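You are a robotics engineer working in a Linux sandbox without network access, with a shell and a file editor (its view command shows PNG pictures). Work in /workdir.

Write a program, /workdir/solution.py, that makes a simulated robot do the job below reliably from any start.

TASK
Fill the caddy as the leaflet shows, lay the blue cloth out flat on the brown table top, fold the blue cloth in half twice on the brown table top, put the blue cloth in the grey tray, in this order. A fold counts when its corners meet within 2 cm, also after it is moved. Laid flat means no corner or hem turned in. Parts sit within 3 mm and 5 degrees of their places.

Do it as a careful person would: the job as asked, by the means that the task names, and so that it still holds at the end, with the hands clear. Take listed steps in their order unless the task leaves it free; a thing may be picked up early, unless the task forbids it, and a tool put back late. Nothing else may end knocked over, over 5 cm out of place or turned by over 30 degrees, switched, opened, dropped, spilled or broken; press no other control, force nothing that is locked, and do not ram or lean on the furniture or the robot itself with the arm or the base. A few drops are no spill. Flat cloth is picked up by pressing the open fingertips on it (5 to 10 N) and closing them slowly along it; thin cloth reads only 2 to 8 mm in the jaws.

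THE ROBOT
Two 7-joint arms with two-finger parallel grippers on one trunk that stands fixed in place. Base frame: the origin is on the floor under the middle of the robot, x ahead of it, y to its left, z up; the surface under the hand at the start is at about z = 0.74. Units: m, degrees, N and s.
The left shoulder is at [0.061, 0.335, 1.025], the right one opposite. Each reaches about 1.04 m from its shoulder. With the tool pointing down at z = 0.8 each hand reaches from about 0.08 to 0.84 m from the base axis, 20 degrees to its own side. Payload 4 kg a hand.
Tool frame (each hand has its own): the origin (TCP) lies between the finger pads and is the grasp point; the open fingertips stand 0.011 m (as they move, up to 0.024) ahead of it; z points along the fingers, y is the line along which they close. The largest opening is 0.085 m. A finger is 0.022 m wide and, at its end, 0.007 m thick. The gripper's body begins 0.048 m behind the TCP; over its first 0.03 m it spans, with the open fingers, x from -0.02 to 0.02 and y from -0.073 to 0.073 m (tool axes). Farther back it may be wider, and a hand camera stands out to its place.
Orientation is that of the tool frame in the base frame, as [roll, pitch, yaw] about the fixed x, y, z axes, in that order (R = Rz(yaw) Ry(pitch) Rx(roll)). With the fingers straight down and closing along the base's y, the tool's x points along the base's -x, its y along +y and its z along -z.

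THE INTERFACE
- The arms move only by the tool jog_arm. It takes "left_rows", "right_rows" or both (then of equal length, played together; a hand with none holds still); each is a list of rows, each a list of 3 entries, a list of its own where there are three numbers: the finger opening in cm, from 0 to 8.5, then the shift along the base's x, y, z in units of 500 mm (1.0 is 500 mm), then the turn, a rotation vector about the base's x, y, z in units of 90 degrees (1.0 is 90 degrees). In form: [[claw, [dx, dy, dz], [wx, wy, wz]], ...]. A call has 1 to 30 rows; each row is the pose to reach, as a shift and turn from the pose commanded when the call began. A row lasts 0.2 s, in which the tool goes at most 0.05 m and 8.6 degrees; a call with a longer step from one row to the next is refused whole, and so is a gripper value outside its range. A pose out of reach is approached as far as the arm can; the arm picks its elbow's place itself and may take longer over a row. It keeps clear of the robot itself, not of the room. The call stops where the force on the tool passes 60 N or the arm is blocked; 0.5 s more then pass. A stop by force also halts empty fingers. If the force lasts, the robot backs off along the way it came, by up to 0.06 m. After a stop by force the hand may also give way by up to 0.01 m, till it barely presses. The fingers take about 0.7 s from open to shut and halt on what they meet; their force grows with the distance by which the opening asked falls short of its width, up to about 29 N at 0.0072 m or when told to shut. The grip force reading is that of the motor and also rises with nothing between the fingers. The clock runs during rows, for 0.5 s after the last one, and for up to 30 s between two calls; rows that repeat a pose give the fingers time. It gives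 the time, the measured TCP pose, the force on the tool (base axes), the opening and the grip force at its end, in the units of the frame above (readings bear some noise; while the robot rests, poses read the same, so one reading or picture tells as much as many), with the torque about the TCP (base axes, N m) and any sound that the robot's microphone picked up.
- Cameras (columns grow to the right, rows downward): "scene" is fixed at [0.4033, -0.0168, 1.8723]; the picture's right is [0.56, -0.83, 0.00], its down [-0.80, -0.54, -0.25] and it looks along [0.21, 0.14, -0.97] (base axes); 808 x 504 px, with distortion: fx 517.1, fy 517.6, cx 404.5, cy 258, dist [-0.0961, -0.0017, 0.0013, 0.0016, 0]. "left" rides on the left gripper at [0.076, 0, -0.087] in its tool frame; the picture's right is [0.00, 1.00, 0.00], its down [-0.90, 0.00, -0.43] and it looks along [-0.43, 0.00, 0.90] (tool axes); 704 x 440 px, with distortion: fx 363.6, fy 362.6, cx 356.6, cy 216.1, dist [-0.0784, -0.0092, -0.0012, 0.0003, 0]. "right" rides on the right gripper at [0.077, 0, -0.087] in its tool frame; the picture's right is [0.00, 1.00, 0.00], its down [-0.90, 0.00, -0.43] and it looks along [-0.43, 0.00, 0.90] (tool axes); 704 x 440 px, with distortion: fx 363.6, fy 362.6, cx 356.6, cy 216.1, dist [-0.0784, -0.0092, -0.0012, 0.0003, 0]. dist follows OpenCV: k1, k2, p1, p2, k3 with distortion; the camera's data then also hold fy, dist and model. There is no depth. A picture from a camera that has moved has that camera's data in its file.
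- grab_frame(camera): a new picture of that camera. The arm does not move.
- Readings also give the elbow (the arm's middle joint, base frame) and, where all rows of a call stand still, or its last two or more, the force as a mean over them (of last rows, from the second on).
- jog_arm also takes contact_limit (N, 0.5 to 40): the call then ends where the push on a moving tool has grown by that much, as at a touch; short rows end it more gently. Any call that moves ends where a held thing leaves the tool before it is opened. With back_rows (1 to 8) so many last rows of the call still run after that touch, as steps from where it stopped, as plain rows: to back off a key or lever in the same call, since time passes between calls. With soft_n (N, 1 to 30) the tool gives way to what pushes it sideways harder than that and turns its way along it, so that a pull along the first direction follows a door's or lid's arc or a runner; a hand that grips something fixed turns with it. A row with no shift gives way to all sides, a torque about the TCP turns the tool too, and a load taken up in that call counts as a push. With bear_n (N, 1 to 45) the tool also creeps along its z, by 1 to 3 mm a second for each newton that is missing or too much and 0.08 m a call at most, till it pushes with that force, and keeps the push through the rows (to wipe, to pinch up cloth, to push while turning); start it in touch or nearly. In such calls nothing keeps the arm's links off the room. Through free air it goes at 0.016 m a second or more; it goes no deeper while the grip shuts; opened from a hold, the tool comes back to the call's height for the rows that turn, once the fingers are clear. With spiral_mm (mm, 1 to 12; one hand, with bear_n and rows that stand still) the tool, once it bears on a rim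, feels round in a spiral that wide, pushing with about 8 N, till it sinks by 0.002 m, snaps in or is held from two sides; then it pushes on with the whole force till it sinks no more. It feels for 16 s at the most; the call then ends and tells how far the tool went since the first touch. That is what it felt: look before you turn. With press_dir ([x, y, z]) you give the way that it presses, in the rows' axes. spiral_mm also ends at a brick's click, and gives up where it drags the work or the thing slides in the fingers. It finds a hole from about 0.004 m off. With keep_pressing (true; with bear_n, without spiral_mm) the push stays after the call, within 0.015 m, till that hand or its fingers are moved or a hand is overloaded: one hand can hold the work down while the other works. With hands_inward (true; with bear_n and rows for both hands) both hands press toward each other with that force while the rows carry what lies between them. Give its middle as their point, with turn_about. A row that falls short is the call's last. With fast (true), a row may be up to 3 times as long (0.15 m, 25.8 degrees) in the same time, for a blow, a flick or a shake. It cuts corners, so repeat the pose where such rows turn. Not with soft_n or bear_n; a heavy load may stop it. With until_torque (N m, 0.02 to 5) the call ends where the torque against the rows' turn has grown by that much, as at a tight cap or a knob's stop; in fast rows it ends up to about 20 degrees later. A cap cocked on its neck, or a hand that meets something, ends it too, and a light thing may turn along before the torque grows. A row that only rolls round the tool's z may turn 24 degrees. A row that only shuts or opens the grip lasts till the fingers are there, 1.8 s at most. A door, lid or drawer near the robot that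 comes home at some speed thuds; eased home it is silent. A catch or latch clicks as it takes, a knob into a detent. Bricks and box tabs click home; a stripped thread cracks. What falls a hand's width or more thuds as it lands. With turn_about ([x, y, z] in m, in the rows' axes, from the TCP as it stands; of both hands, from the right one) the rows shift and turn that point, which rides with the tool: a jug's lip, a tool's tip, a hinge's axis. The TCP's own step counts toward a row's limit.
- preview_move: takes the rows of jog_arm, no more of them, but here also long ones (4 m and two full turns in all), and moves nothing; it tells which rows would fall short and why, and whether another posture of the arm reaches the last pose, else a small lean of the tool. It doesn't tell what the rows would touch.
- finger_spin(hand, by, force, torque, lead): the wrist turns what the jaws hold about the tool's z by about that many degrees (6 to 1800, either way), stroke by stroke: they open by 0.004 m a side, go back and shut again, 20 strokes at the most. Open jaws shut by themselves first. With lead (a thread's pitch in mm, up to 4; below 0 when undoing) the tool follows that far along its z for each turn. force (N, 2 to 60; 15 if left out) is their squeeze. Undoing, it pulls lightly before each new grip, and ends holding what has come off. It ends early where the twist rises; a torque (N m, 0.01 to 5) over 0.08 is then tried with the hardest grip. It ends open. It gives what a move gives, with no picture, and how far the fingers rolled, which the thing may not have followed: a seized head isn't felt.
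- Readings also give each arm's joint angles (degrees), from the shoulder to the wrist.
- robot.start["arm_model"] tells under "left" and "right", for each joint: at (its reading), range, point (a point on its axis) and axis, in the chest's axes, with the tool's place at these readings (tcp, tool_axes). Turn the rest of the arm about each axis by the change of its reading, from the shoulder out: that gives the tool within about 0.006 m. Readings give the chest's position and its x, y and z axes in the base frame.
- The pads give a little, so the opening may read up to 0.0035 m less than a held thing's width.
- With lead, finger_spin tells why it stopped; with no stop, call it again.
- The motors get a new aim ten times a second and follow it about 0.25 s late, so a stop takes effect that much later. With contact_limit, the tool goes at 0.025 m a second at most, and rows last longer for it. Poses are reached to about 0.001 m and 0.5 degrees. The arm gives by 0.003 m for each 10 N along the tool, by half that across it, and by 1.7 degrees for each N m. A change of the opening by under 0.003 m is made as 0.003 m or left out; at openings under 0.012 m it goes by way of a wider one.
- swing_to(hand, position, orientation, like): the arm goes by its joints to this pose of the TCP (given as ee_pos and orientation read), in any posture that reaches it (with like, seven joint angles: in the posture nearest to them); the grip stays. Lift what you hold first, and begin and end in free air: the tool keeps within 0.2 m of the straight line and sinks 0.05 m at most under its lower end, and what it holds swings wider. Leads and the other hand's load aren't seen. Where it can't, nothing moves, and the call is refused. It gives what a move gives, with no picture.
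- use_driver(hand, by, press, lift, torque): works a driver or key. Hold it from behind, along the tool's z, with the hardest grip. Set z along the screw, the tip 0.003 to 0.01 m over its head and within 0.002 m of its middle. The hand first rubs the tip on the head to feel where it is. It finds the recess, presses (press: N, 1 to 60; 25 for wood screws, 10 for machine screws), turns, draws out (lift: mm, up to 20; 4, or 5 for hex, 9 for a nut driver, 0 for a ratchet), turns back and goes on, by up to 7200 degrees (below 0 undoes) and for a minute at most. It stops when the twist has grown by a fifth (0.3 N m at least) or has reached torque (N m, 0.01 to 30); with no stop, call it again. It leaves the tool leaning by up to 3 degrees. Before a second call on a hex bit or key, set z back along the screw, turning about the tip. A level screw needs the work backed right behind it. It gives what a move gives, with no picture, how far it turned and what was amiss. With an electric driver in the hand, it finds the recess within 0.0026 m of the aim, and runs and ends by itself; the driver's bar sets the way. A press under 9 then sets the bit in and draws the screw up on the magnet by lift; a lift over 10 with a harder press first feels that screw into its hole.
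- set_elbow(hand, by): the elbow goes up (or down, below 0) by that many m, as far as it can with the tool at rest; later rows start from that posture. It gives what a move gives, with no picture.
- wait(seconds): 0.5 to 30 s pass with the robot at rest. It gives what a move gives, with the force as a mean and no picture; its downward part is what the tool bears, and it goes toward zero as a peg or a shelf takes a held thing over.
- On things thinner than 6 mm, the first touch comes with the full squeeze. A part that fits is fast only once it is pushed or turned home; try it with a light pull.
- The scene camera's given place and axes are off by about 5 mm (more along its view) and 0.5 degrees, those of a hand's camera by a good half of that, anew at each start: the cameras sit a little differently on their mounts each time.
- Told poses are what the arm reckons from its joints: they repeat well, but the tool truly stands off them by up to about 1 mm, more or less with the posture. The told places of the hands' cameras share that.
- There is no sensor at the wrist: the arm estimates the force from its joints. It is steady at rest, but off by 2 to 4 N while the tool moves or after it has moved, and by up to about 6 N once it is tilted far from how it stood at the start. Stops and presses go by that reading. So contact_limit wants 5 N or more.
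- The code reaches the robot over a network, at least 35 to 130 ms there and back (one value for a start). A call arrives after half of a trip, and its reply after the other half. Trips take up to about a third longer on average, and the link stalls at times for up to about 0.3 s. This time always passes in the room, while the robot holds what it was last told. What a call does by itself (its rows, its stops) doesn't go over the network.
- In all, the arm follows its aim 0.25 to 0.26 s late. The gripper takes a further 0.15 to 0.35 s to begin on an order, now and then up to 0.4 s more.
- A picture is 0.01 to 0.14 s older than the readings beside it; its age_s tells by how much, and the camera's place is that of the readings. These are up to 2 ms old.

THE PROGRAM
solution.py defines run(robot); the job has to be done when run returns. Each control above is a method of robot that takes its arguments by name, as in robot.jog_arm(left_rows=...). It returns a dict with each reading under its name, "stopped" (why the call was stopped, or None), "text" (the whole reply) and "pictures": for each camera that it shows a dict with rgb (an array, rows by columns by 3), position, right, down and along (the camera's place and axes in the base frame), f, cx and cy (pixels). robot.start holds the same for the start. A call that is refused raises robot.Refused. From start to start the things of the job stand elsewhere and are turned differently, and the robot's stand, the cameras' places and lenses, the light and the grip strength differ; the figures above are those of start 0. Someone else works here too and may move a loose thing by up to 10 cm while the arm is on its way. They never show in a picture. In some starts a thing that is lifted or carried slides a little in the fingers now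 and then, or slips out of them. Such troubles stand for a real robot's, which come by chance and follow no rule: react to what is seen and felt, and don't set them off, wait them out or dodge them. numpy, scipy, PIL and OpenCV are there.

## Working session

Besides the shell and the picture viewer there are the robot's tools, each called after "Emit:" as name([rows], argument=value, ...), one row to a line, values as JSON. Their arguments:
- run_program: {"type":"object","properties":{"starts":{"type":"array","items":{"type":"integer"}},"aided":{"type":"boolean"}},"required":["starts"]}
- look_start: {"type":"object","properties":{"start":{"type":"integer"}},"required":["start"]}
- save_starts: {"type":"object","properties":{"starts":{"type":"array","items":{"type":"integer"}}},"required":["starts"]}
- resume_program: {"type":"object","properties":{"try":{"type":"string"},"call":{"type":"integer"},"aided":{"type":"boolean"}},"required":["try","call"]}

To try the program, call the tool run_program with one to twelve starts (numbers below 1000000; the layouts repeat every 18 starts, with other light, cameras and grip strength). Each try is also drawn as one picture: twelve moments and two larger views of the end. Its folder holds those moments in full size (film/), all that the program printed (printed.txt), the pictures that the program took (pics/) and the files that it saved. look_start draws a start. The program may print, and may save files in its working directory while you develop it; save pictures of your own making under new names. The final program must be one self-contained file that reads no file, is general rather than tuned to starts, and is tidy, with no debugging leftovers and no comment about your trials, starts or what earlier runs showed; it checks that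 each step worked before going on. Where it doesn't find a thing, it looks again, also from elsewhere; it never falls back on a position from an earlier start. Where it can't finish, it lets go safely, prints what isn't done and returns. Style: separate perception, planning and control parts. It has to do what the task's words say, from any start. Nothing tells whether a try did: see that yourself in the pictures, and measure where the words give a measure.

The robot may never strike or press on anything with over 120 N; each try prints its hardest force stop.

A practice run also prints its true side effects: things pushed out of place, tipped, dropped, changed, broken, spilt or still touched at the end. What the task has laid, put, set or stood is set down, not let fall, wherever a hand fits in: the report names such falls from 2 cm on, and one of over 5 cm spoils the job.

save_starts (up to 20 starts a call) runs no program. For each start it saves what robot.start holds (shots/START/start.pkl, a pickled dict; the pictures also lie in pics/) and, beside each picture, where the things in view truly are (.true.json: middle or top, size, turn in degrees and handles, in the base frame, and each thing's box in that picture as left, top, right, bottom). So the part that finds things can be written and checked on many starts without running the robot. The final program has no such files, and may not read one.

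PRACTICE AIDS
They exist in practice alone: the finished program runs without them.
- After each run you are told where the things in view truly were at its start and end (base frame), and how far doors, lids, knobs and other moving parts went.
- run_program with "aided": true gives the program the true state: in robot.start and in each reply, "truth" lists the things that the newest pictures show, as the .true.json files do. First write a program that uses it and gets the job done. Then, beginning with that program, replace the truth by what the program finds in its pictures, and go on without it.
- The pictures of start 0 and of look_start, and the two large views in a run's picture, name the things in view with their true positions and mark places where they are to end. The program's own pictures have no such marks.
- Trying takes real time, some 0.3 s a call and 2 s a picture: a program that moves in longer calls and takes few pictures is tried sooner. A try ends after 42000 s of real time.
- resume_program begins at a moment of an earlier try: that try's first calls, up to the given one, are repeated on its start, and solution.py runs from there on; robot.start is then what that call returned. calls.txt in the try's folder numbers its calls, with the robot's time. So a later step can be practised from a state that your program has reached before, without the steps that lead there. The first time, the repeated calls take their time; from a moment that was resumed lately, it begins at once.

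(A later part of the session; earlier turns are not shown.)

Emit:
run_program(starts=[66,67,68,69,70,71,72,73,74,75,76,77], aided=true)

```text
start 66: the program ran to its end; ended at 430 s after 276 calls; force stops 0; side effects: none; picture: runs/037_start66/film.png
truly, at the start (base frame, m): cleaning caddy middle [0.63, 0.288, 0.755], turned -119.0 degrees; screen cleaner middle [0.437, 0.405, 0.791], turned -56.0 degrees; dusting brush middle [0.482, 0.187, 0.783], turned -170.0 degrees; swab tube middle [0.518, 0.414, 0.782], turned 124.0 degrees; putty tub middle [0.478, 0.249, 0.769], turned -113.0 degrees; blue cloth middle [0.49, 0.069, 0.761], its own corners [[0.388, 0.103, 0.752], [0.441, 0.065, 0.741], [0.524, -0.033, 0.741], [0.485, 0.125, 0.747]], 22% lying open; brown table top top [0.69, -0.23, 0.74], turned -90.0 degrees; cloth tray top [0.555, -0.206, 0.744], turned -108.0 degrees; grey tray middle [0.555, -0.206, 0.752], turned -108.0 degrees; teal patch lead middle [0.657, 0.603, 0.743]; teal plug middle [0.768, 0.583, 0.746], turned -90.0 degrees; caddy leaflet middle [0.886, 0.243, 0.873], turned -90.0 degrees; teal plug middle [0.768, 0.623, 0.746], turned -90.0 degrees; white spacer middle [0.44, -0.41, 0.751], turned -90.0 degrees; black usb lead middle [0.672, 0.691, 0.743]; white spacer middle [0.515, -0.41, 0.751], turned -90.0 degrees
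truly, at the end (base frame, m): cleaning caddy middle [0.63, 0.288, 0.755], turned -118.0 degrees; screen cleaner middle [0.666, 0.352, 0.799], turned 176.0 degrees; dusting brush middle [0.643, 0.311, 0.791], turned 144.0 degrees; swab tube middle [0.622, 0.271, 0.79], turned -4.0 degrees; putty tub middle [0.598, 0.225, 0.777], turned 144.0 degrees; blue cloth middle [0.544, -0.207, 0.748], its own corners [[0.453, -0.25, 0.745], [0.46, -0.251, 0.746], [0.46, -0.256, 0.745], [0.456, -0.246, 0.746]], 26% lying open; brown table top top [0.69, -0.23, 0.74], turned -90.0 degrees; cloth tray top [0.554, -0.208, 0.744], turned -109.0 degrees; white spacer middle [0.515, -0.41, 0.751], turned -90.0 degrees; grey tray middle [0.554, -0.208, 0.752], turned -109.0 degrees; white spacer middle [0.44, -0.41, 0.751], turned -90.0 degrees; white spacer middle [0.515, -0.456, 0.751], turned -90.0 degrees; white spacer middle [0.44, -0.456, 0.751], turned -90.0 degrees; white spacer middle [0.515, -0.502, 0.751], turned -90.0 degrees; white spacer middle [0.44, -0.502, 0.751], turned -90.0 degrees; white spacer middle [0.515, -0.548, 0.751], turned -90.0 degrees

start 67: the program ran to its end; ended at 591 s after 360 calls; force stops 0; side effects: none; picture: runs/037_start67/film.png
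truly, at the start (base frame, m): cleaning caddy middle [0.671, 0.33, 0.755], turned -104.0 degrees; screen cleaner middle [0.446, 0.169, 0.791], turned -174.0 degrees; dusting brush middle [0.562, 0.397, 0.783], turned 104.0 degrees; swab tube middle [0.482, 0.349, 0.782], turned 21.0 degrees; putty tub middle [0.535, 0.245, 0.769], turned 34.0 degrees; blue cloth middle [0.543, 0.061, 0.756], its own corners [[0.434, 0.132, 0.748], [0.466, 0.064, 0.741], [0.576, -0.028, 0.744], [0.655, 0.148, 0.742]], 35% lying open; brown table top top [0.74, -0.23, 0.74], turned -90.0 degrees; cloth tray top [0.593, -0.241, 0.744], turned -87.0 degrees; grey tray middle [0.593, -0.241, 0.752], turned -87.0 degrees; white spacer middle [0.565, -0.41, 0.751], turned -90.0 degrees; white spacer middle [0.49, -0.41, 0.751], turned -90.0 degrees; caddy leaflet middle [0.895, 0.253, 0.873], turned -93.0 degrees; white spacer middle [0.565, -0.456, 0.751], turned -90.0 degrees; white spacer middle [0.49, -0.456, 0.751], turned -90.0 degrees
truly, at the end (base frame, m): cleaning caddy middle [0.671, 0.33, 0.755], turned -104.0 degrees; screen cleaner middle [0.689, 0.4, 0.799], turned 101.0 degrees; dusting brush middle [0.676, 0.354, 0.791], turned -5.0 degrees; swab tube middle [0.666, 0.312, 0.79], turned -87.0 degrees; putty tub middle [0.653, 0.26, 0.777], turned -58.0 degrees; blue cloth middle [0.584, -0.238, 0.747], its own corners [[0.517, -0.312, 0.749], [0.521, -0.299, 0.763], [0.522, -0.314, 0.745], [0.515, -0.307, 0.748]], 26% lying open; brown table top top [0.74, -0.23, 0.74], turned -90.0 degrees; cloth tray top [0.595, -0.236, 0.744], turned -87.0 degrees; white spacer middle [0.565, -0.41, 0.751], turned -90.0 degrees; white spacer middle [0.49, -0.41, 0.751], turned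 -90.0 degrees; white spacer middle [0.565, -0.456, 0.751], turned -90.0 degrees; grey tray middle [0.595, -0.236, 0.752], turned -87.0 degrees; white spacer middle [0.49, -0.456, 0.751], turned -90.0 degrees; white spacer middle [0.565, -0.502, 0.751], turned -90.0 degrees; white spacer middle [0.49, -0.502, 0.751], turned -90.0 degrees; white spacer middle [0.565, -0.548, 0.751], turned -90.0 degrees

start 68: the program ran to its end; ended at 450 s after 272 calls; force stops 0; side effects: none; picture: runs/037_start68/film.png
truly, at the start (base frame, m): cleaning caddy middle [0.591, 0.449, 0.755], turned -98.0 degrees; screen cleaner middle [0.437, 0.181, 0.791], turned -158.0 degrees; dusting brush middle [0.486, 0.321, 0.783], turned 20.0 degrees; swab tube middle [0.437, 0.438, 0.782], turned 11.0 degrees; putty tub middle [0.562, 0.201, 0.769], turned 45.0 degrees; blue cloth middle [0.481, 0.091, 0.758], its own corners [[0.372, 0.128, 0.743], [0.424, 0.081, 0.741], [0.534, -0.013, 0.741], [0.485, 0.15, 0.754]], 25% lying open; brown table top top [0.64, -0.23, 0.74], turned -90.0 degrees; cloth tray top [0.513, -0.231, 0.744], turned -116.0 degrees; grey tray middle [0.513, -0.231, 0.752], turned -116.0 degrees; white spacer middle [0.465, -0.41, 0.751], turned -90.0 degrees; white spacer middle [0.39, -0.41, 0.751], turned -90.0 degrees
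truly, at the end (base frame, m): cleaning caddy middle [0.589, 0.448, 0.755], turned -98.0 degrees; screen cleaner middle [0.599, 0.521, 0.799], turned 123.0 degrees; swab tube middle [0.586, 0.429, 0.79], turned -111.0 degrees; putty tub middle [0.579, 0.377, 0.777], turned -39.0 degrees; blue cloth middle [0.508, -0.226, 0.747], its own corners [[0.419, -0.261, 0.747], [0.414, -0.253, 0.748], [0.415, -0.26, 0.75], [0.417, -0.258, 0.745]], 26% lying open; brown table top top [0.64, -0.23, 0.74], turned -90.0 degrees; cloth tray top [0.517, -0.23, 0.744], turned -115.0 degrees; white spacer middle [0.465, -0.41, 0.751], turned -90.0 degrees; white spacer middle [0.39, -0.41, 0.751], turned -90.0 degrees; grey tray middle [0.517, -0.23, 0.752], turned -115.0 degrees; white spacer middle [0.465, -0.456, 0.751], turned -90.0 degrees; white spacer middle [0.39, -0.456, 0.751], turned -90.0 degrees; white spacer middle [0.465, -0.502, 0.751], turned -90.0 degrees; white spacer middle [0.39, -0.502, 0.751], turned -90.0 degrees; white spacer middle [0.465, -0.548, 0.751], turned -90.0 degrees; blue node board middle [0.58, -0.526, 0.765], turned -90.0 degrees

start 69: the program ran to its end; ended at 197 s after 119 calls; force stops 0; side effects: none; picture: runs/037_start69/film.png
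truly, at the start (base frame, m): cleaning caddy middle [0.608, 0.244, 0.755], turned 81.0 degrees; screen cleaner middle [0.442, 0.204, 0.791], turned 168.0 degrees; dusting brush middle [0.555, 0.396, 0.783], turned 97.0 degrees; swab tube middle [0.523, 0.234, 0.782], turned -57.0 degrees; putty tub middle [0.473, 0.383, 0.769], turned -13.0 degrees; blue cloth middle [0.559, 0.059, 0.755], its own corners [[0.454, 0.121, 0.741], [0.496, 0.068, 0.741], [0.622, -0.032, 0.741], [0.609, 0.131, 0.742]], 26% lying open; brown table top top [0.69, -0.23, 0.74], turned -90.0 degrees; cloth tray top [0.624, -0.199, 0.744], turned -109.0 degrees; grey tray middle [0.624, -0.199, 0.752], turned -109.0 degrees; caddy leaflet middle [0.794, 0.268, 0.873], turned -87.0 degrees; white spacer middle [0.515, -0.41, 0.751], turned -90.0 degrees; white spacer middle [0.44, -0.41, 0.751], turned -90.0 degrees; white spacer middle [0.515, -0.456, 0.751], turned -90.0 degrees; white spacer middle [0.44, -0.456, 0.751], turned -90.0 degrees
truly, at the end (base frame, m): cleaning caddy middle [0.608, 0.245, 0.755], turned 81.0 degrees; screen cleaner middle [0.596, 0.172, 0.799], turned -94.0 degrees; dusting brush middle [0.603, 0.218, 0.791], turned -171.0 degrees; swab tube middle [0.61, 0.263, 0.79], turned 27.0 degrees; putty tub middle [0.619, 0.316, 0.777], turned 57.0 degrees; blue cloth middle [0.497, 0.012, 0.754], its own corners [[0.561, 0.001, 0.752], [0.432, 0.09, 0.741], [0.538, -0.152, 0.741], [0.537, 0.119, 0.741]], 38% lying open; brown table top top [0.69, -0.23, 0.74], turned -90.0 degrees; cloth tray top [0.784, -0.199, 0.744], turned -90.0 degrees; white spacer middle [0.515, -0.41, 0.751], turned -90.0 degrees; white spacer middle [0.44, -0.41, 0.751], turned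 -90.0 degrees; white spacer middle [0.515, -0.456, 0.751], turned -90.0 degrees; white spacer middle [0.44, -0.456, 0.751], turned -90.0 degrees; grey tray middle [0.784, -0.199, 0.752], turned -90.0 degrees; white spacer middle [0.515, -0.502, 0.751], turned -90.0 degrees; white spacer middle [0.44, -0.502, 0.751], turned -90.0 degrees; caddy leaflet middle [0.794, 0.268, 0.873], turned -87.0 degrees

start 70: the program ran to its end; ended at 599 s after 377 calls; force stops 0; side effects: none; picture: runs/037_start70/film.png
truly, at the start (base frame, m): cleaning caddy middle [0.646, 0.336, 0.755], turned 32.0 degrees; screen cleaner middle [0.785, 0.549, 0.791], turned -179.0 degrees; dusting brush middle [0.553, 0.447, 0.783], turned 98.0 degrees; swab tube middle [0.737, 0.458, 0.782], turned 168.0 degrees; putty tub middle [0.476, 0.469, 0.769], turned 62.0 degrees; blue cloth middle [0.564, 0.142, 0.758], its own corners [[0.464, 0.179, 0.743], [0.513, 0.122, 0.741], [0.597, 0.036, 0.741], [0.568, 0.235, 0.741]], 22% lying open; brown table top top [0.74, -0.13, 0.74], turned -90.0 degrees; cloth tray top [0.617, -0.106, 0.744], turned -84.0 degrees; teal patch lead middle [0.708, 0.703, 0.743]; teal plug middle [0.818, 0.683, 0.746], turned -90.0 degrees; black usb lead middle [0.722, 0.791, 0.743]; teal plug middle [0.818, 0.723, 0.746], turned -90.0 degrees; grey tray middle [0.617, -0.106, 0.752], turned -84.0 degrees; caddy leaflet middle [0.915, 0.292, 0.873], turned -87.0 degrees; black usb plug middle [0.816, 0.771, 0.744], turned -90.0 degrees
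truly, at the end (base frame, m): cleaning caddy middle [0.647, 0.337, 0.755], turned 32.0 degrees; screen cleaner middle [0.584, 0.299, 0.799], turned -166.0 degrees; dusting brush middle [0.624, 0.324, 0.791], turned 117.0 degrees; swab tube middle [0.663, 0.348, 0.79], turned -65.0 degrees; putty tub middle [0.707, 0.375, 0.777], turned 72.0 degrees; blue cloth middle [0.487, 0.088, 0.743], its own corners [[0.417, 0.024, 0.741], [0.408, 0.029, 0.746], [0.407, 0.022, 0.745], [0.429, 0.01, 0.741]], 27% lying open; brown table top top [0.74, -0.13, 0.74], turned -90.0 degrees; cloth tray top [0.709, -0.111, 0.744], turned -88.0 degrees; grey tray middle [0.709, -0.111, 0.752], turned -88.0 degrees; white spacer middle [0.49, -0.31, 0.751], turned -90.0 degrees; white spacer middle [0.565, -0.31, 0.751], turned -90.0 degrees; white spacer middle [0.49, -0.356, 0.751], turned -90.0 degrees; white spacer middle [0.565, -0.356, 0.751], turned -90.0 degrees; white spacer middle [0.49, -0.402, 0.751], turned -90.0 degrees; white spacer middle [0.565, -0.402, 0.751], turned -90.0 degrees

start 71: the program ran to its end; ended at 424 s after 253 calls; force stops 0; side effects: none; picture: runs/037_start71/film.png
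truly, at the start (base frame, m): cleaning caddy middle [0.591, 0.309, 0.755], turned 84.0 degrees; screen cleaner middle [0.315, 0.405, 0.791], turned -58.0 degrees; dusting brush middle [0.564, 0.484, 0.783], turned 49.0 degrees; swab tube middle [0.423, 0.272, 0.782], turned -29.0 degrees; putty tub middle [0.474, 0.339, 0.769], turned 178.0 degrees; blue cloth middle [0.524, 0.104, 0.758], its own corners [[0.426, 0.16, 0.75], [0.46, 0.113, 0.741], [0.545, 0.004, 0.741], [0.573, 0.147, 0.753]], 26% lying open; brown table top top [0.64, -0.18, 0.74], turned -90.0 degrees; cloth tray top [0.463, -0.182, 0.744], turned -86.0 degrees; grey tray middle [0.463, -0.182, 0.752], turned -86.0 degrees
truly, at the end (base frame, m): cleaning caddy middle [0.591, 0.309, 0.755], turned 84.0 degrees; screen cleaner middle [0.582, 0.235, 0.799], turned 12.0 degrees; dusting brush middle [0.588, 0.283, 0.791], turned 116.0 degrees; swab tube middle [0.592, 0.327, 0.79], turned 68.0 degrees; putty tub middle [0.598, 0.38, 0.777], turned -97.0 degrees; blue cloth middle [0.491, -0.037, 0.743], its own corners [[0.355, -0.187, 0.75], [0.367, 0.085, 0.74], [0.609, 0.108, 0.741], [0.624, -0.172, 0.741]], 91% lying open; brown table top top [0.64, -0.18, 0.74], turned -90.0 degrees; cloth tray top [0.783, -0.183, 0.744], turned -90.0 degrees; grey tray middle [0.783, -0.183, 0.752], turned -90.0 degrees; caddy leaflet middle [0.833, 0.258, 0.873], turned -91.0 degrees; white spacer middle [0.465, -0.36, 0.751], turned -90.0 degrees; white spacer middle [0.465, -0.406, 0.751], turned -90.0 degrees; white spacer middle [0.39, -0.36, 0.751], turned -90.0 degrees; blue node board middle [0.58, -0.476, 0.765], turned -90.0 degrees; white spacer middle [0.465, -0.452, 0.751], turned -90.0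 degrees; white spacer middle [0.39, -0.406, 0.751], turned -90.0 degrees

start 72: the program ran to its end; ended at 348 s after 226 calls; force stops 0; side effects: none; picture: runs/037_start72/film.png
truly, at the start (base frame, m): cleaning caddy middle [0.731, 0.481, 0.755], turned 69.0 degrees; screen cleaner middle [0.421, 0.219, 0.791], turned 99.0 degrees; dusting brush middle [0.473, 0.326, 0.783], turned 155.0 degrees; swab tube middle [0.617, 0.494, 0.782], turned -68.0 degrees; putty tub middle [0.439, 0.49, 0.769], turned 89.0 degrees; blue cloth middle [0.575, 0.139, 0.758], its own corners [[0.476, 0.161, 0.745], [0.53, 0.139, 0.741], [0.619, 0.033, 0.77], [0.599, 0.256, 0.741]], 22% lying open; brown table top top [0.74, -0.18, 0.74], turned -90.0 degrees; cloth tray top [0.652, -0.162, 0.744], turned -66.0 degrees; grey tray middle [0.652, -0.162, 0.752], turned -66.0 degrees; white spacer middle [0.49, -0.36, 0.751], turned -90.0 degrees; white spacer middle [0.565, -0.36, 0.751], turned -90.0 degrees; teal patch lead middle [0.707, 0.653, 0.743]; white spacer middle [0.49, -0.406, 0.751], turned -90.0 degrees; white spacer middle [0.565, -0.406, 0.751], turned -90.0 degrees
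truly, at the end (base frame, m): cleaning caddy middle [0.732, 0.481, 0.755], turned 69.0 degrees; screen cleaner middle [0.705, 0.413, 0.799], turned -173.0 degrees; dusting brush middle [0.723, 0.458, 0.791], turned -136.0 degrees; swab tube middle [0.739, 0.498, 0.79], turned -14.0 degrees; putty tub middle [0.757, 0.548, 0.777], turned 139.0 degrees; blue cloth middle [0.608, -0.158, 0.759], its own corners [[0.536, -0.176, 0.741], [0.609, -0.245, 0.746], [0.613, -0.256, 0.746], [0.52, -0.143, 0.79]], 33% lying open; brown table top top [0.74, -0.18, 0.74], turned -90.0 degrees; cloth tray top [0.654, -0.16, 0.744], turned -65.0 degrees; white spacer middle [0.565, -0.36, 0.751], turned -90.0 degrees; grey tray middle [0.654, -0.16, 0.752], turned -65.0 degrees; white spacer middle [0.565, -0.406, 0.751], turned -90.0 degrees; white spacer middle [0.49, -0.36, 0.751], turned -90.0 degrees; white spacer middle [0.49, -0.406, 0.751], turned -90.0 degrees; white spacer middle [0.565, -0.452, 0.751], turned -90.0 degrees; white spacer middle [0.49, -0.452, 0.751], turned -90.0 degrees; blue node board middle [0.68, -0.476, 0.765], turned -90.0 degrees

start 73: the program ran to its end; ended at 419 s after 261 calls; force stops 0; side effects: none; picture: runs/037_start73/film.png
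truly, at the start (base frame, m): cleaning caddy middle [0.453, 0.263, 0.755], turned 150.0 degrees; screen cleaner middle [0.43, 0.419, 0.791], turned 141.0 degrees; dusting brush middle [0.617, 0.515, 0.783], turned -163.0 degrees; swab tube middle [0.35, 0.451, 0.782], turned 77.0 degrees; putty tub middle [0.691, 0.357, 0.769], turned 91.0 degrees; blue cloth middle [0.502, 0.073, 0.756], its own corners [[0.389, 0.128, 0.742], [0.446, 0.062, 0.741], [0.552, -0.018, 0.747], [0.547, 0.117, 0.755]], 30% lying open; brown table top top [0.64, -0.18, 0.74], turned -90.0 degrees; cloth tray top [0.484, -0.122, 0.744], turned -94.0 degrees; grey tray middle [0.484, -0.122, 0.752], turned -94.0 degrees; teal patch lead middle [0.607, 0.653, 0.743]; white spacer middle [0.39, -0.36, 0.751], turned -90.0 degrees; white spacer middle [0.465, -0.36, 0.751], turned -90.0 degrees; teal plug middle [0.718, 0.633, 0.746], turned -90.0 degrees
truly, at the end (base frame, m): cleaning caddy middle [0.453, 0.264, 0.755], turned 150.0 degrees; screen cleaner middle [0.517, 0.225, 0.799], turned -101.0 degrees; dusting brush middle [0.475, 0.251, 0.791], turned -48.0 degrees; swab tube middle [0.437, 0.272, 0.79], turned -170.0 degrees; putty tub middle [0.391, 0.299, 0.777], turned -133.0 degrees; blue cloth middle [0.478, -0.123, 0.747], its own corners [[0.405, -0.188, 0.748], [0.401, -0.188, 0.746], [0.406, -0.189, 0.745], [0.411, -0.184, 0.745]], 26% lying open; brown table top top [0.64, -0.18, 0.74], turned -90.0 degrees; cloth tray top [0.486, -0.123, 0.744], turned -93.0 degrees; grey tray middle [0.486, -0.123, 0.752], turned -93.0 degrees; white spacer middle [0.465, -0.36, 0.751], turned -90.0 degrees; white spacer middle [0.39, -0.36, 0.751], turned -90.0 degrees; white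 spacer middle [0.465, -0.406, 0.751], turned -90.0 degrees; white spacer middle [0.39, -0.406, 0.751], turned -90.0 degrees; white spacer middle [0.465, -0.452, 0.751], turned -90.0 degrees; white spacer middle [0.39, -0.452, 0.751], turned -90.0 degrees; white spacer middle [0.465, -0.498, 0.751], turned -90.0 degrees

start 74: the program ran to its end; ended at 417 s after 245 calls; force stops 0; side effects: none; picture: runs/037_start74/film.png
truly, at the start (base frame, m): cleaning caddy middle [0.568, 0.234, 0.755], turned -131.0 degrees; screen cleaner middle [0.552, 0.385, 0.791], turned 133.0 degrees; dusting brush middle [0.387, 0.131, 0.783], turned -68.0 degrees; swab tube middle [0.356, 0.247, 0.782], turned 47.0 degrees; putty tub middle [0.76, 0.407, 0.769], turned -140.0 degrees; blue cloth middle [0.506, 0.041, 0.759], its own corners [[0.406, 0.075, 0.754], [0.452, 0.044, 0.741], [0.563, -0.05, 0.741], [0.509, 0.131, 0.745]], 21% lying open; brown table top top [0.69, -0.23, 0.74], turned -90.0 degrees; cloth tray top [0.535, -0.214, 0.744], turned -99.0 degrees; grey tray middle [0.535, -0.214, 0.752], turned -99.0 degrees; white spacer middle [0.515, -0.41, 0.751], turned -90.0 degrees; teal patch lead middle [0.658, 0.603, 0.743]; white spacer middle [0.44, -0.41, 0.751], turned -90.0 degrees; white spacer middle [0.515, -0.456, 0.751], turned -90.0 degrees; white spacer middle [0.44, -0.456, 0.751], turned -90.0 degrees; teal plug middle [0.768, 0.583, 0.746], turned -90.0 degrees; black usb lead middle [0.672, 0.691, 0.743]
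truly, at the end (base frame, m): cleaning caddy middle [0.567, 0.234, 0.755], turned -131.0 degrees; screen cleaner middle [0.614, 0.289, 0.799], turned -5.0 degrees; dusting brush middle [0.583, 0.253, 0.791], turned -164.0 degrees; swab tube middle [0.554, 0.22, 0.79], turned -69.0 degrees; putty tub middle [0.519, 0.18, 0.777], turned 83.0 degrees; blue cloth middle [0.526, -0.213, 0.747], its own corners [[0.443, -0.273, 0.75], [0.442, -0.266, 0.745], [0.447, -0.27, 0.745], [0.449, -0.265, 0.745]], 26% lying open; brown table top top [0.69, -0.23, 0.74], turned -90.0 degrees; cloth tray top [0.536, -0.214, 0.744], turned -99.0 degrees; white spacer middle [0.515, -0.41, 0.751], turned -90.0 degrees; white spacer middle [0.44, -0.41, 0.751], turned -90.0 degrees; grey tray middle [0.536, -0.214, 0.752], turned -99.0 degrees; white spacer middle [0.515, -0.456, 0.751], turned -90.0 degrees; white spacer middle [0.44, -0.456, 0.751], turned -90.0 degrees; white spacer middle [0.515, -0.502, 0.751], turned -90.0 degrees; white spacer middle [0.44, -0.502, 0.751], turned -90.0 degrees; white spacer middle [0.515, -0.548, 0.751], turned -90.0 degrees

start 75: the program ran to its end; ended at 389 s after 242 calls; force stops 0; side effects: none; picture: runs/037_start75/film.png
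truly, at the start (base frame, m): cleaning caddy middle [0.648, 0.203, 0.755], turned -86.0 degrees; screen cleaner middle [0.494, 0.127, 0.791], turned -135.0 degrees; dusting brush middle [0.64, 0.375, 0.783], turned 159.0 degrees; swab tube middle [0.768, 0.241, 0.782], turned -27.0 degrees; putty tub middle [0.43, 0.157, 0.769], turned -82.0 degrees; blue cloth middle [0.553, 0.023, 0.76], its own corners [[0.46, 0.079, 0.741], [0.502, 0.0, 0.741], [0.602, -0.081, 0.741], [0.553, 0.111, 0.741]], 22% lying open; brown table top top [0.74, -0.28, 0.74], turned -90.0 degrees; cloth tray top [0.603, -0.261, 0.744], turned -66.0 degrees; grey tray middle [0.603, -0.261, 0.752], turned -66.0 degrees; white spacer middle [0.49, -0.46, 0.751], turned -90.0 degrees; white spacer middle [0.565, -0.46, 0.751], turned -90.0 degrees
truly, at the end (base frame, m): cleaning caddy middle [0.648, 0.203, 0.755], turned -87.0 degrees; screen cleaner middle [0.644, 0.277, 0.799], turned 165.0 degrees; dusting brush middle [0.646, 0.23, 0.791], turned 95.0 degrees; swab tube middle [0.649, 0.185, 0.79], turned -105.0 degrees; putty tub middle [0.652, 0.133, 0.777], turned -136.0 degrees; blue cloth middle [0.596, -0.265, 0.747], its own corners [[0.563, -0.354, 0.745], [0.555, -0.351, 0.746], [0.557, -0.356, 0.746], [0.553, -0.351, 0.749]], 26% lying open; brown table top top [0.74, -0.28, 0.74], turned -90.0 degrees; cloth tray top [0.606, -0.264, 0.744], turned -67.0 degrees; white spacer middle [0.565, -0.46, 0.751], turned -90.0 degrees; grey tray middle [0.606, -0.264, 0.752], turned -67.0 degrees; white spacer middle [0.49, -0.46, 0.751], turned -90.0 degrees; white spacer middle [0.565, -0.506, 0.751], turned -90.0 degrees; white spacer middle [0.49, -0.506, 0.751], turned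 -90.0 degrees; white spacer middle [0.565, -0.552, 0.751], turned -90.0 degrees; white spacer middle [0.49, -0.552, 0.751], turned -90.0 degrees; white spacer middle [0.565, -0.598, 0.751], turned -90.0 degrees

start 76: the program ran to its end; ended at 437 s after 262 calls; force stops 0; side effects: none; picture: runs/037_start76/film.png
truly, at the start (base frame, m): cleaning caddy middle [0.654, 0.294, 0.755], turned -174.0 degrees; screen cleaner middle [0.432, 0.329, 0.791], turned 137.0 degrees; dusting brush middle [0.657, 0.418, 0.783], turned 87.0 degrees; swab tube middle [0.39, 0.445, 0.782], turned 154.0 degrees; putty tub middle [0.577, 0.405, 0.769], turned 59.0 degrees; blue cloth middle [0.551, 0.102, 0.755], its own corners [[0.445, 0.133, 0.747], [0.479, 0.061, 0.741], [0.615, 0.013, 0.741], [0.612, 0.153, 0.756]], 30% lying open; brown table top top [0.74, -0.23, 0.74], turned -90.0 degrees; cloth tray top [0.636, -0.237, 0.744], turned -89.0 degrees; grey tray middle [0.636, -0.237, 0.752], turned -89.0 degrees; white spacer middle [0.49, -0.41, 0.751], turned -90.0 degrees; white spacer middle [0.565, -0.41, 0.751], turned -90.0 degrees; white spacer middle [0.49, -0.456, 0.751], turned -90.0 degrees; white spacer middle [0.565, -0.456, 0.751], turned -90.0 degrees
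truly, at the end (base frame, m): cleaning caddy middle [0.654, 0.294, 0.755], turned -174.0 degrees; screen cleaner middle [0.727, 0.301, 0.799], turned -9.0 degrees; dusting brush middle [0.679, 0.295, 0.791], turned -69.0 degrees; swab tube middle [0.636, 0.291, 0.79], turned -13.0 degrees; putty tub middle [0.584, 0.285, 0.777], turned -98.0 degrees; blue cloth middle [0.596, -0.207, 0.756], its own corners [[0.567, -0.319, 0.745], [0.527, -0.131, 0.741], [0.485, -0.125, 0.741], [0.564, -0.32, 0.745]], 36% lying open; brown table top top [0.74, -0.23, 0.74], turned -90.0 degrees; cloth tray top [0.638, -0.236, 0.744], turned -89.0 degrees; white spacer middle [0.565, -0.41, 0.751], turned -90.0 degrees; grey tray middle [0.638, -0.236, 0.752], turned -89.0 degrees; white spacer middle [0.565, -0.456, 0.751], turned -90.0 degrees; white spacer middle [0.49, -0.41, 0.751], turned -90.0 degrees; white spacer middle [0.49, -0.456, 0.751], turned -90.0 degrees; white spacer middle [0.565, -0.502, 0.751], turned -90.0 degrees; white spacer middle [0.49, -0.502, 0.751], turned -90.0 degrees; blue node board middle [0.68, -0.526, 0.765], turned -90.0 degrees

start 77: the program ran to its end; ended at 434 s after 250 calls; force stops 0; side effects: stack spacer00 tipped; picture: runs/037_start77/film.png
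truly, at the start (base frame, m): cleaning caddy middle [0.619, 0.257, 0.755], turned 92.0 degrees; screen cleaner middle [0.692, 0.459, 0.791], turned -90.0 degrees; dusting brush middle [0.321, 0.142, 0.783], turned 99.0 degrees; swab tube middle [0.386, 0.277, 0.782], turned 50.0 degrees; putty tub middle [0.389, 0.176, 0.769], turned -147.0 degrees; blue cloth middle [0.53, 0.057, 0.759], its own corners [[0.41, 0.061, 0.751], [0.467, 0.027, 0.741], [0.615, -0.001, 0.741], [0.551, 0.126, 0.748]], 26% lying open; brown table top top [0.64, -0.23, 0.74], turned -90.0 degrees; cloth tray top [0.456, -0.233, 0.744], turned -55.0 degrees; grey tray middle [0.456, -0.233, 0.752], turned -55.0 degrees; white spacer middle [0.465, -0.41, 0.751], turned -90.0 degrees
truly, at the end (base frame, m): cleaning caddy middle [0.619, 0.255, 0.755], turned 92.0 degrees; screen cleaner middle [0.62, 0.18, 0.799], turned -11.0 degrees; dusting brush middle [0.619, 0.228, 0.791], turned -147.0 degrees; swab tube middle [0.618, 0.272, 0.79], turned 151.0 degrees; putty tub middle [0.616, 0.325, 0.777], turned -22.0 degrees; blue cloth middle [0.486, -0.084, 0.743], its own corners [[0.63, 0.059, 0.741], [0.347, 0.056, 0.741], [0.351, -0.222, 0.754], [0.625, -0.217, 0.746]], 92% lying open; brown table top top [0.64, -0.23, 0.74], turned -90.0 degrees; cloth tray top [0.782, -0.231, 0.744], turned -90.0 degrees; white spacer middle [0.464, -0.411, 0.751], turned -89.0 degrees; white spacer middle [0.385, -0.44, 0.746], turned 120.0 degrees; white spacer middle [0.39, -0.456, 0.751], turned -90.0 degrees; white spacer middle [0.465, -0.456, 0.751], turned -90.0 degrees; white spacer middle [0.39, -0.502, 0.751], turned -90.0 degrees; white spacer middle [0.465, -0.502, 0.751], turned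 -90.0 degrees; white spacer middle [0.39, -0.548, 0.751], turned -90.0 degrees; white spacer middle [0.465, -0.548, 0.751], turned -90.0 degrees
```

```bash
cd /workdir
cp -r src tmp/src_v3; for s in 69 70 71; do echo == $s; cut -c1-190 runs/037_start$s/log.txt; done
```

```text
== 69
mount left [ 0.89  2.1  -1.61  0.08 -0.63 -2.48]
mount right [ 0.63 -1.69  9.52 -0.43 -0.26  0.09]
   plan_work_area WorkArea(near=0.33, right=-0.3989999999999998, left=0.13800000000000068)
LOOK sh 0.25 01:68 #90 t128 rt549 [[454,121,1],[496,68,1],[622,-32,1],[609,131,2]] 0.26
PRINT cloth: the left arm fell short; looking again
LOOK sh 0.25 01:68 #98 t149 rt630 [[454,121,1],[496,68,1],[622,-32,1],[609,131,2]] 0.26
PRINT cloth: the left arm fell short; looking again
LOOK sh 0.25 01:68 #106 t170 rt711 [[454,121,1],[496,68,1],[622,-32,1],[609,131,2]] 0.26
  take #110  l:c0[-20,0,20]o2.4y-212 r:c2[25,22,32]o2.1y-211 01:67
PRINT cloth: the left arm fell short; looking again
PRINT not done: lay the cloth flat, fold it twice, put it in the tray (the left arm fell short)
== 70
mount left [ 0.41  0.69  2.25 -0.39  0.66 -0.65]
mount right [ 0.46  1.97  7.28 -0.19 -0.82  1.88]
   plan_work_area WorkArea(near=0.36300000000000016, right=-0.2999999999999997, left=0.2550000000000008)
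LOOK sh 0.22 L[162,160,48,196] d[206,190] g[(0,117),(2,78),(1,97),(2,89)] sw[12,17,2,21] 01:75 #103 t142 rt623 [[464,179,3],[513,122,1],[597,36,1],[568,235,1]] 0.22
  take #108  l:c0[31,1,16]o1.9y-348 r:c2[24,0,25]o1.9y-230 01:63
  stretch #112 0.352 13:18
  lay #114  l:c0[31,1,16]o1.9y-354 r:c2[22,-1,24]o1.9y-314 13:9
LOOK sh 0.34 13:9 #123 t179 rt1099 [[449,130,9],[642,-40,1],[480,-245,3],[641,-35,9]] 0.36
  take #127  l:c3[6,-13,32]o2.5y-226 r:c2[40,2,24]o2.5y-274 13:8
  stretch #131 0.188 13:15
  lay #133  l:c3[5,-16,26]o2.5y-180 r:c2[39,2,25]o2.5y-225 13:10
LOOK sh 0.44 13:9 #141 t208 rt1478 [[391,168,7],[666,126,1],[676,-133,1],[659,132,3]] 0.46
  take #146  l:c3[-15,-11,31]o2.8y-280 r:c0[-39,-6,17]o2.8y-209 13:4
  stretch #150 0.192 13:19
  lay #152  l:c3[-11,-15,27]o2.8y-180 r:c0[-35,-9,9]o2.8y-135 13:39
LOOK sh 0.44 13:46 #160 t240 rt1893 [[370,-139,7],[410,100,0],[639,176,2],[375,130,1]] 0.47
  take #164  r:c2[41,-2,29]o2.5y-127 13:45
  lay #168  r:c2[41,-2,28]o1.9y-90 13:17
LOOK sh 0.39 13:15 #176 t270 rt2187 [[601,-161,13],[464,-4,0],[516,235,1],[449,-6,1]] 0.42
  take #181  l:c3[-20,17,33]o1.9y-303 r:c0[34,3,10]o2.8y-236 13:19
  stretch #185 0.167 
  lay #187  l:c3[-45,-7,20]o1.9y-360 r:c0[25,1,9]o2.8y-290 
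LOOK sh 0.77  #196 t303 rt2484 [[376,-116,10],[600,-120,13],[664,153,8],[430,100,9]] 0.77
  take #200  l:c2[14,-11,30]o2.5y-184 r:c1[9,14,30]o2.5y-203 
  stretch #204 0.207 
  lay #206  l:c2[13,-13,26]o2.5y-180 r:c1[9,16,26]o2.5y-180 
LOOK sh 0.95 D415,340 S[284,287,258,247] #214 t332 rt2789 [[374,-153,2],[658,-142,6],[663,145,1],[411,91,1]] 0.93
  take #219  l:c0[10,13,32]o1.9y-267 r:c1[-9,15,29]o1.9y-89 
  stretch #223 0.207 
  lay #225  l:c0[10,14,27]o1.9y-360 r:c1[-10,15,27]o1.9y-180 
LOOK sh 0.98 D414,343 S[292,290,247,252] #234 t367 rt3137 [[376,144,1],[380,-148,7],[670,-148,1],[623,94,1]] 0.96
  take #239  l:c1[13,14,30]o1.9y-270 r:c2[-12,14,31]o2.5y-88 
  stretch #243 0.206 
  lay #245  l:c1[12,16,25]o1.9y-360 r:c2[-12,15,26]o2.5y-180 
LOOK sh 0.99 L[286,290,291,283] d[411,402] g[(6,90),(5,80),(2,84),(0,102)] sw[5,3,4,6] D415,405 S[285,290,293,291] #254 t402 rt3461 [[653,164,1],[368,152,6],[368,-138,1],[661,-127,1]] 0.97
   plan_pull 0 10
LOOK sh 0.96 L[289,284,282,287] d[415,392] g[(7,86),(3,90),(6,76),(0,102)] sw[4,4,4,6] D420,395 S[290,287,284,292] #261 t415 rt3555 [[660,170,1],[371,150,6],[373,-137,2],[657,-122,1]] 0.94
   plan_pull 1 12
LOOK sh 1.02 L[292,291,292,291] d[413,412] g[(5,92),(2,90),(4,85),(-1,99)] sw[3,2,2,5] D419,413 S[292,294,295,294] #268 t427 rt3625 [[657,168,1],[365,156,8],[371,-138,1],[666,-126,1]] 1.0
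  take #273  l:[131,-129,-131,127]o1.9 r:[131,-130,-130,128]o1.9 
  lay #278  l:[131,133,125,131]o1.9 r:[130,132,124,130]o1.9 01:4 23:10
LOOK sh 0.51 L[129,300,139,299] d[326,330] g[(3,95),(6,89),(4,91),(1,90)] sw[2,10,3,6] 01:3 23:10 #285 t460 rt3891 [[665,-101,1],[662,-102,1],[363,-95,1],[371,-101,1]] 0.5
  take #289  l:[133,133,-131,-115]o2.8 r:[-133,-133,131,115]o3.1 01:2 23:18
  lay #294  l:[-122,-132,-132,-108]o3.1 r:[121,131,131,107]o3.7 01:12 02:11 03:21 12:8 13:31 23:27
LOOK sh 0.27 L[147,149,139,137] d[201,203] g[(8,90),(3,100),(2,99),(4,97)] sw[9,10,6,5] 01:12 02:11 03:21 12:8 13:32 23:27 #301 t488 rt4168 [[423,20,1],[413,24,6],[413,16,5],[437,4,1]] 0.27
LOOK sh 0.27 L[147,148,138,138] d[201,203] g[(10,88),(4,95),(2,101),(5,97)] sw[9,9,6,6] 01:12 02:11 03:21 12:8 13:32 23:27 #323 t523 rt4243 [[423,20,1],[413,24,6],[413,16,5],[437,4,1]] 0.27
  take #328  r:[-119,-130,-129,-107]o0.0 01:13 02:11 03:19 12:8 13:31 23:25
LOOK sh 0.27 L[147,153,139,140] d[204,206] g[(10,88),(4,96),(3,97),(5,94)] sw[8,10,5,5] 01:12 02:10 03:20 12:8 13:31 23:25 #336 t543 rt4344 [[418,19,1],[408,24,6],[409,16,5],[431,4,1]] 0.27
  take #341  r:[-121,-131,-131,-108]o0.0 01:12 02:11 03:20 12:7 13:30 23:26
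LOOK sh 0.27 L[148,152,139,141] d[203,206] g[(8,91),(6,92),(5,94),(3,97)] sw[8,8,5,4] 01:12 02:11 03:19 12:8 13:30 23:26 #349 t561 rt4438 [[418,20,1],[408,25,6],[408,17,5],[431,6,1]] 0.27
  take #354  r:[-121,-131,-131,-108]o0.3 01:12 02:11 03:20 12:8 13:31 23:26
LOOK sh 0.27 L[147,153,140,141] d[205,206] g[(9,89),(3,99),(3,95),(4,97)] sw[8,10,4,5] 01:12 02:11 03:19 12:7 13:29 23:25 #362 t578 rt4544 [[418,22,1],[408,26,6],[408,19,5],[430,7,1]] 0.27
  take #367  r:[-120,-130,-130,-108]o0.0 01:12 02:11 03:19 12:7 13:29 23:25
LOOK sh 0.27 L[146,152,140,142] d[204,207] g[(7,89),(7,91),(4,93),(3,97)] sw[5,10,4,5] 01:11 02:11 03:18 12:7 13:29 23:25 #375 t597 rt4625 [[417,24,1],[408,29,6],[407,22,5],[429,10,1]] 0.27
PRINT not done: put it in the tray (it can't be pinched up)
== 71
mount left [-1.39  2.04  6.83 -0.2   0.38 -0.67]
mount right [ 0.74 -1.51  0.24 -0.15 -0.86 -1.61]
   plan_work_area WorkArea(near=0.33, right=-0.3959999999999998, left=0.20400000000000074)
LOOK sh 0.25 01:59 #90 t129 rt557 [[426,160,10],[460,113,1],[545,4,1],[573,147,13]] 0.26
  take #95  l:c0[28,1,9]o1.9y-354 r:c2[-20,22,18]o2.5y-116 01:51
  stretch #99 0.332 13:46
  lay #101  l:c0[27,1,9]o1.9y-362 r:c2[-31,10,8]o2.5y-135 13:44
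LOOK sh 0.54 13:46 #110 t174 rt1166 [[427,94,1],[637,-96,2],[462,-322,1],[595,-114,4]] 0.55
  take #114  l:c0[10,-15,30]o2.5y-133 r:c3[-34,8,4]o2.5y-132 13:53
  stretch #118 0.199 
  lay #120  l:c0[10,-15,27]o2.5y-180 r:c1[11,15,27]o2.5y-180 
LOOK sh 0.76  #128 t208 rt1637 [[632,106,1],[627,-172,1],[336,-162,1],[396,37,24]] 0.75
  take #132  l:c3[9,-1,4]o2.8y-205 r:c2[-14,9,35]o2.5y-184 
  stretch #136 0.163 
  lay #138  l:c3[9,0,5]o1.9y-180 r:c2[-28,8,29]o1.9y-180 
LOOK sh 0.81 L[228,289,232,284] d[372,363] g[(4,89),(5,81),(3,89),(6,88)] sw[8,7,5,9] D342,339 S[189,293,204,263] #146 t235 rt1959 [[618,47,10],[612,-142,1],[320,-120,1],[357,80,19]] 0.79
  take #150  l:c0[5,1,19]o2.8y-186 r:c1[12,11,34]o2.8y-186 
PRINT cloth: the left arm fell short; looking again
LOOK sh 0.30  #159 t256 rt2175 [[508,99,19],[506,-65,7],[450,-162,2],[431,23,1]] 0.3
  take #163  l:c0[20,15,14]o10.5y-160 r:c2[-13,1,11]o2.8y-134 
  stretch #167 0.352 
  lay #169  l:c0[12,16,27]o10.5y-135 r:c2[-13,0,14]o2.5y-45 
LOOK sh 0.52  #178 t292 rt2545 [[557,78,14],[510,-193,0],[540,-309,5],[342,-99,1]] 0.52
  take #183  l:c3[9,12,33]o1.9y-324 r:c2[-5,10,26]o2.8y-125 
  stretch #187 0.200 
  lay #189  l:c3[9,15,27]o1.9y-360 r:c2[-4,11,27]o1.9y-180 
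LOOK sh 0.78  #198 t326 rt2923 [[622,88,19],[539,-158,1],[343,-174,8],[342,109,1]] 0.77
  take #202  l:c0[12,-17,20]o1.9y-190 r:c1[-4,12,32]o2.5y-205 
  stretch #206 0.176 
PRINT cloth: the right arm fell short; looking again
LOOK sh 0.76 L[270,274,226,226] d[327,374] g[(3,94),(5,89),(9,79),(24,60)] sw[5,27,16,6]  #213 t354 rt3214 [[567,66,9],[550,-154,1],[344,-175,3],[297,99,1]] 0.74
  take #217  l:c3[9,-16,34]o2.5y-96 r:c0[18,14,25]o2.5y-102 
  stretch #221 0.194 
  lay #223  l:c3[-2,-22,27]o2.5y-180 r:c0[17,14,25]o2.5y-180 
LOOK sh 0.87 D395,336 S[232,245,285,280] #231 t386 rt3605 [[633,-169,8],[403,-141,1],[340,96,1],[625,111,2]] 0.85
  take #236  l:c2[5,-16,34]o1.9y-90 r:c3[10,13,32]o1.9y-90 
  stretch #240 0.206 
  lay #242  l:c2[-13,-9,27]o1.9y-180 r:c3[6,15,27]o1.9y-180 
PRINT not done: lay the cloth flat, fold it twice, put it in the tray (the cloth does not come to lie flat)
```

```bash
cd /workdir; N=12 python3 dev/passes.py tmp/a.png 0.21 0.0026 runs/037_start{66,67,68,69,70,71,72,73,74,75,76,77}
```

```text
(no output)
```

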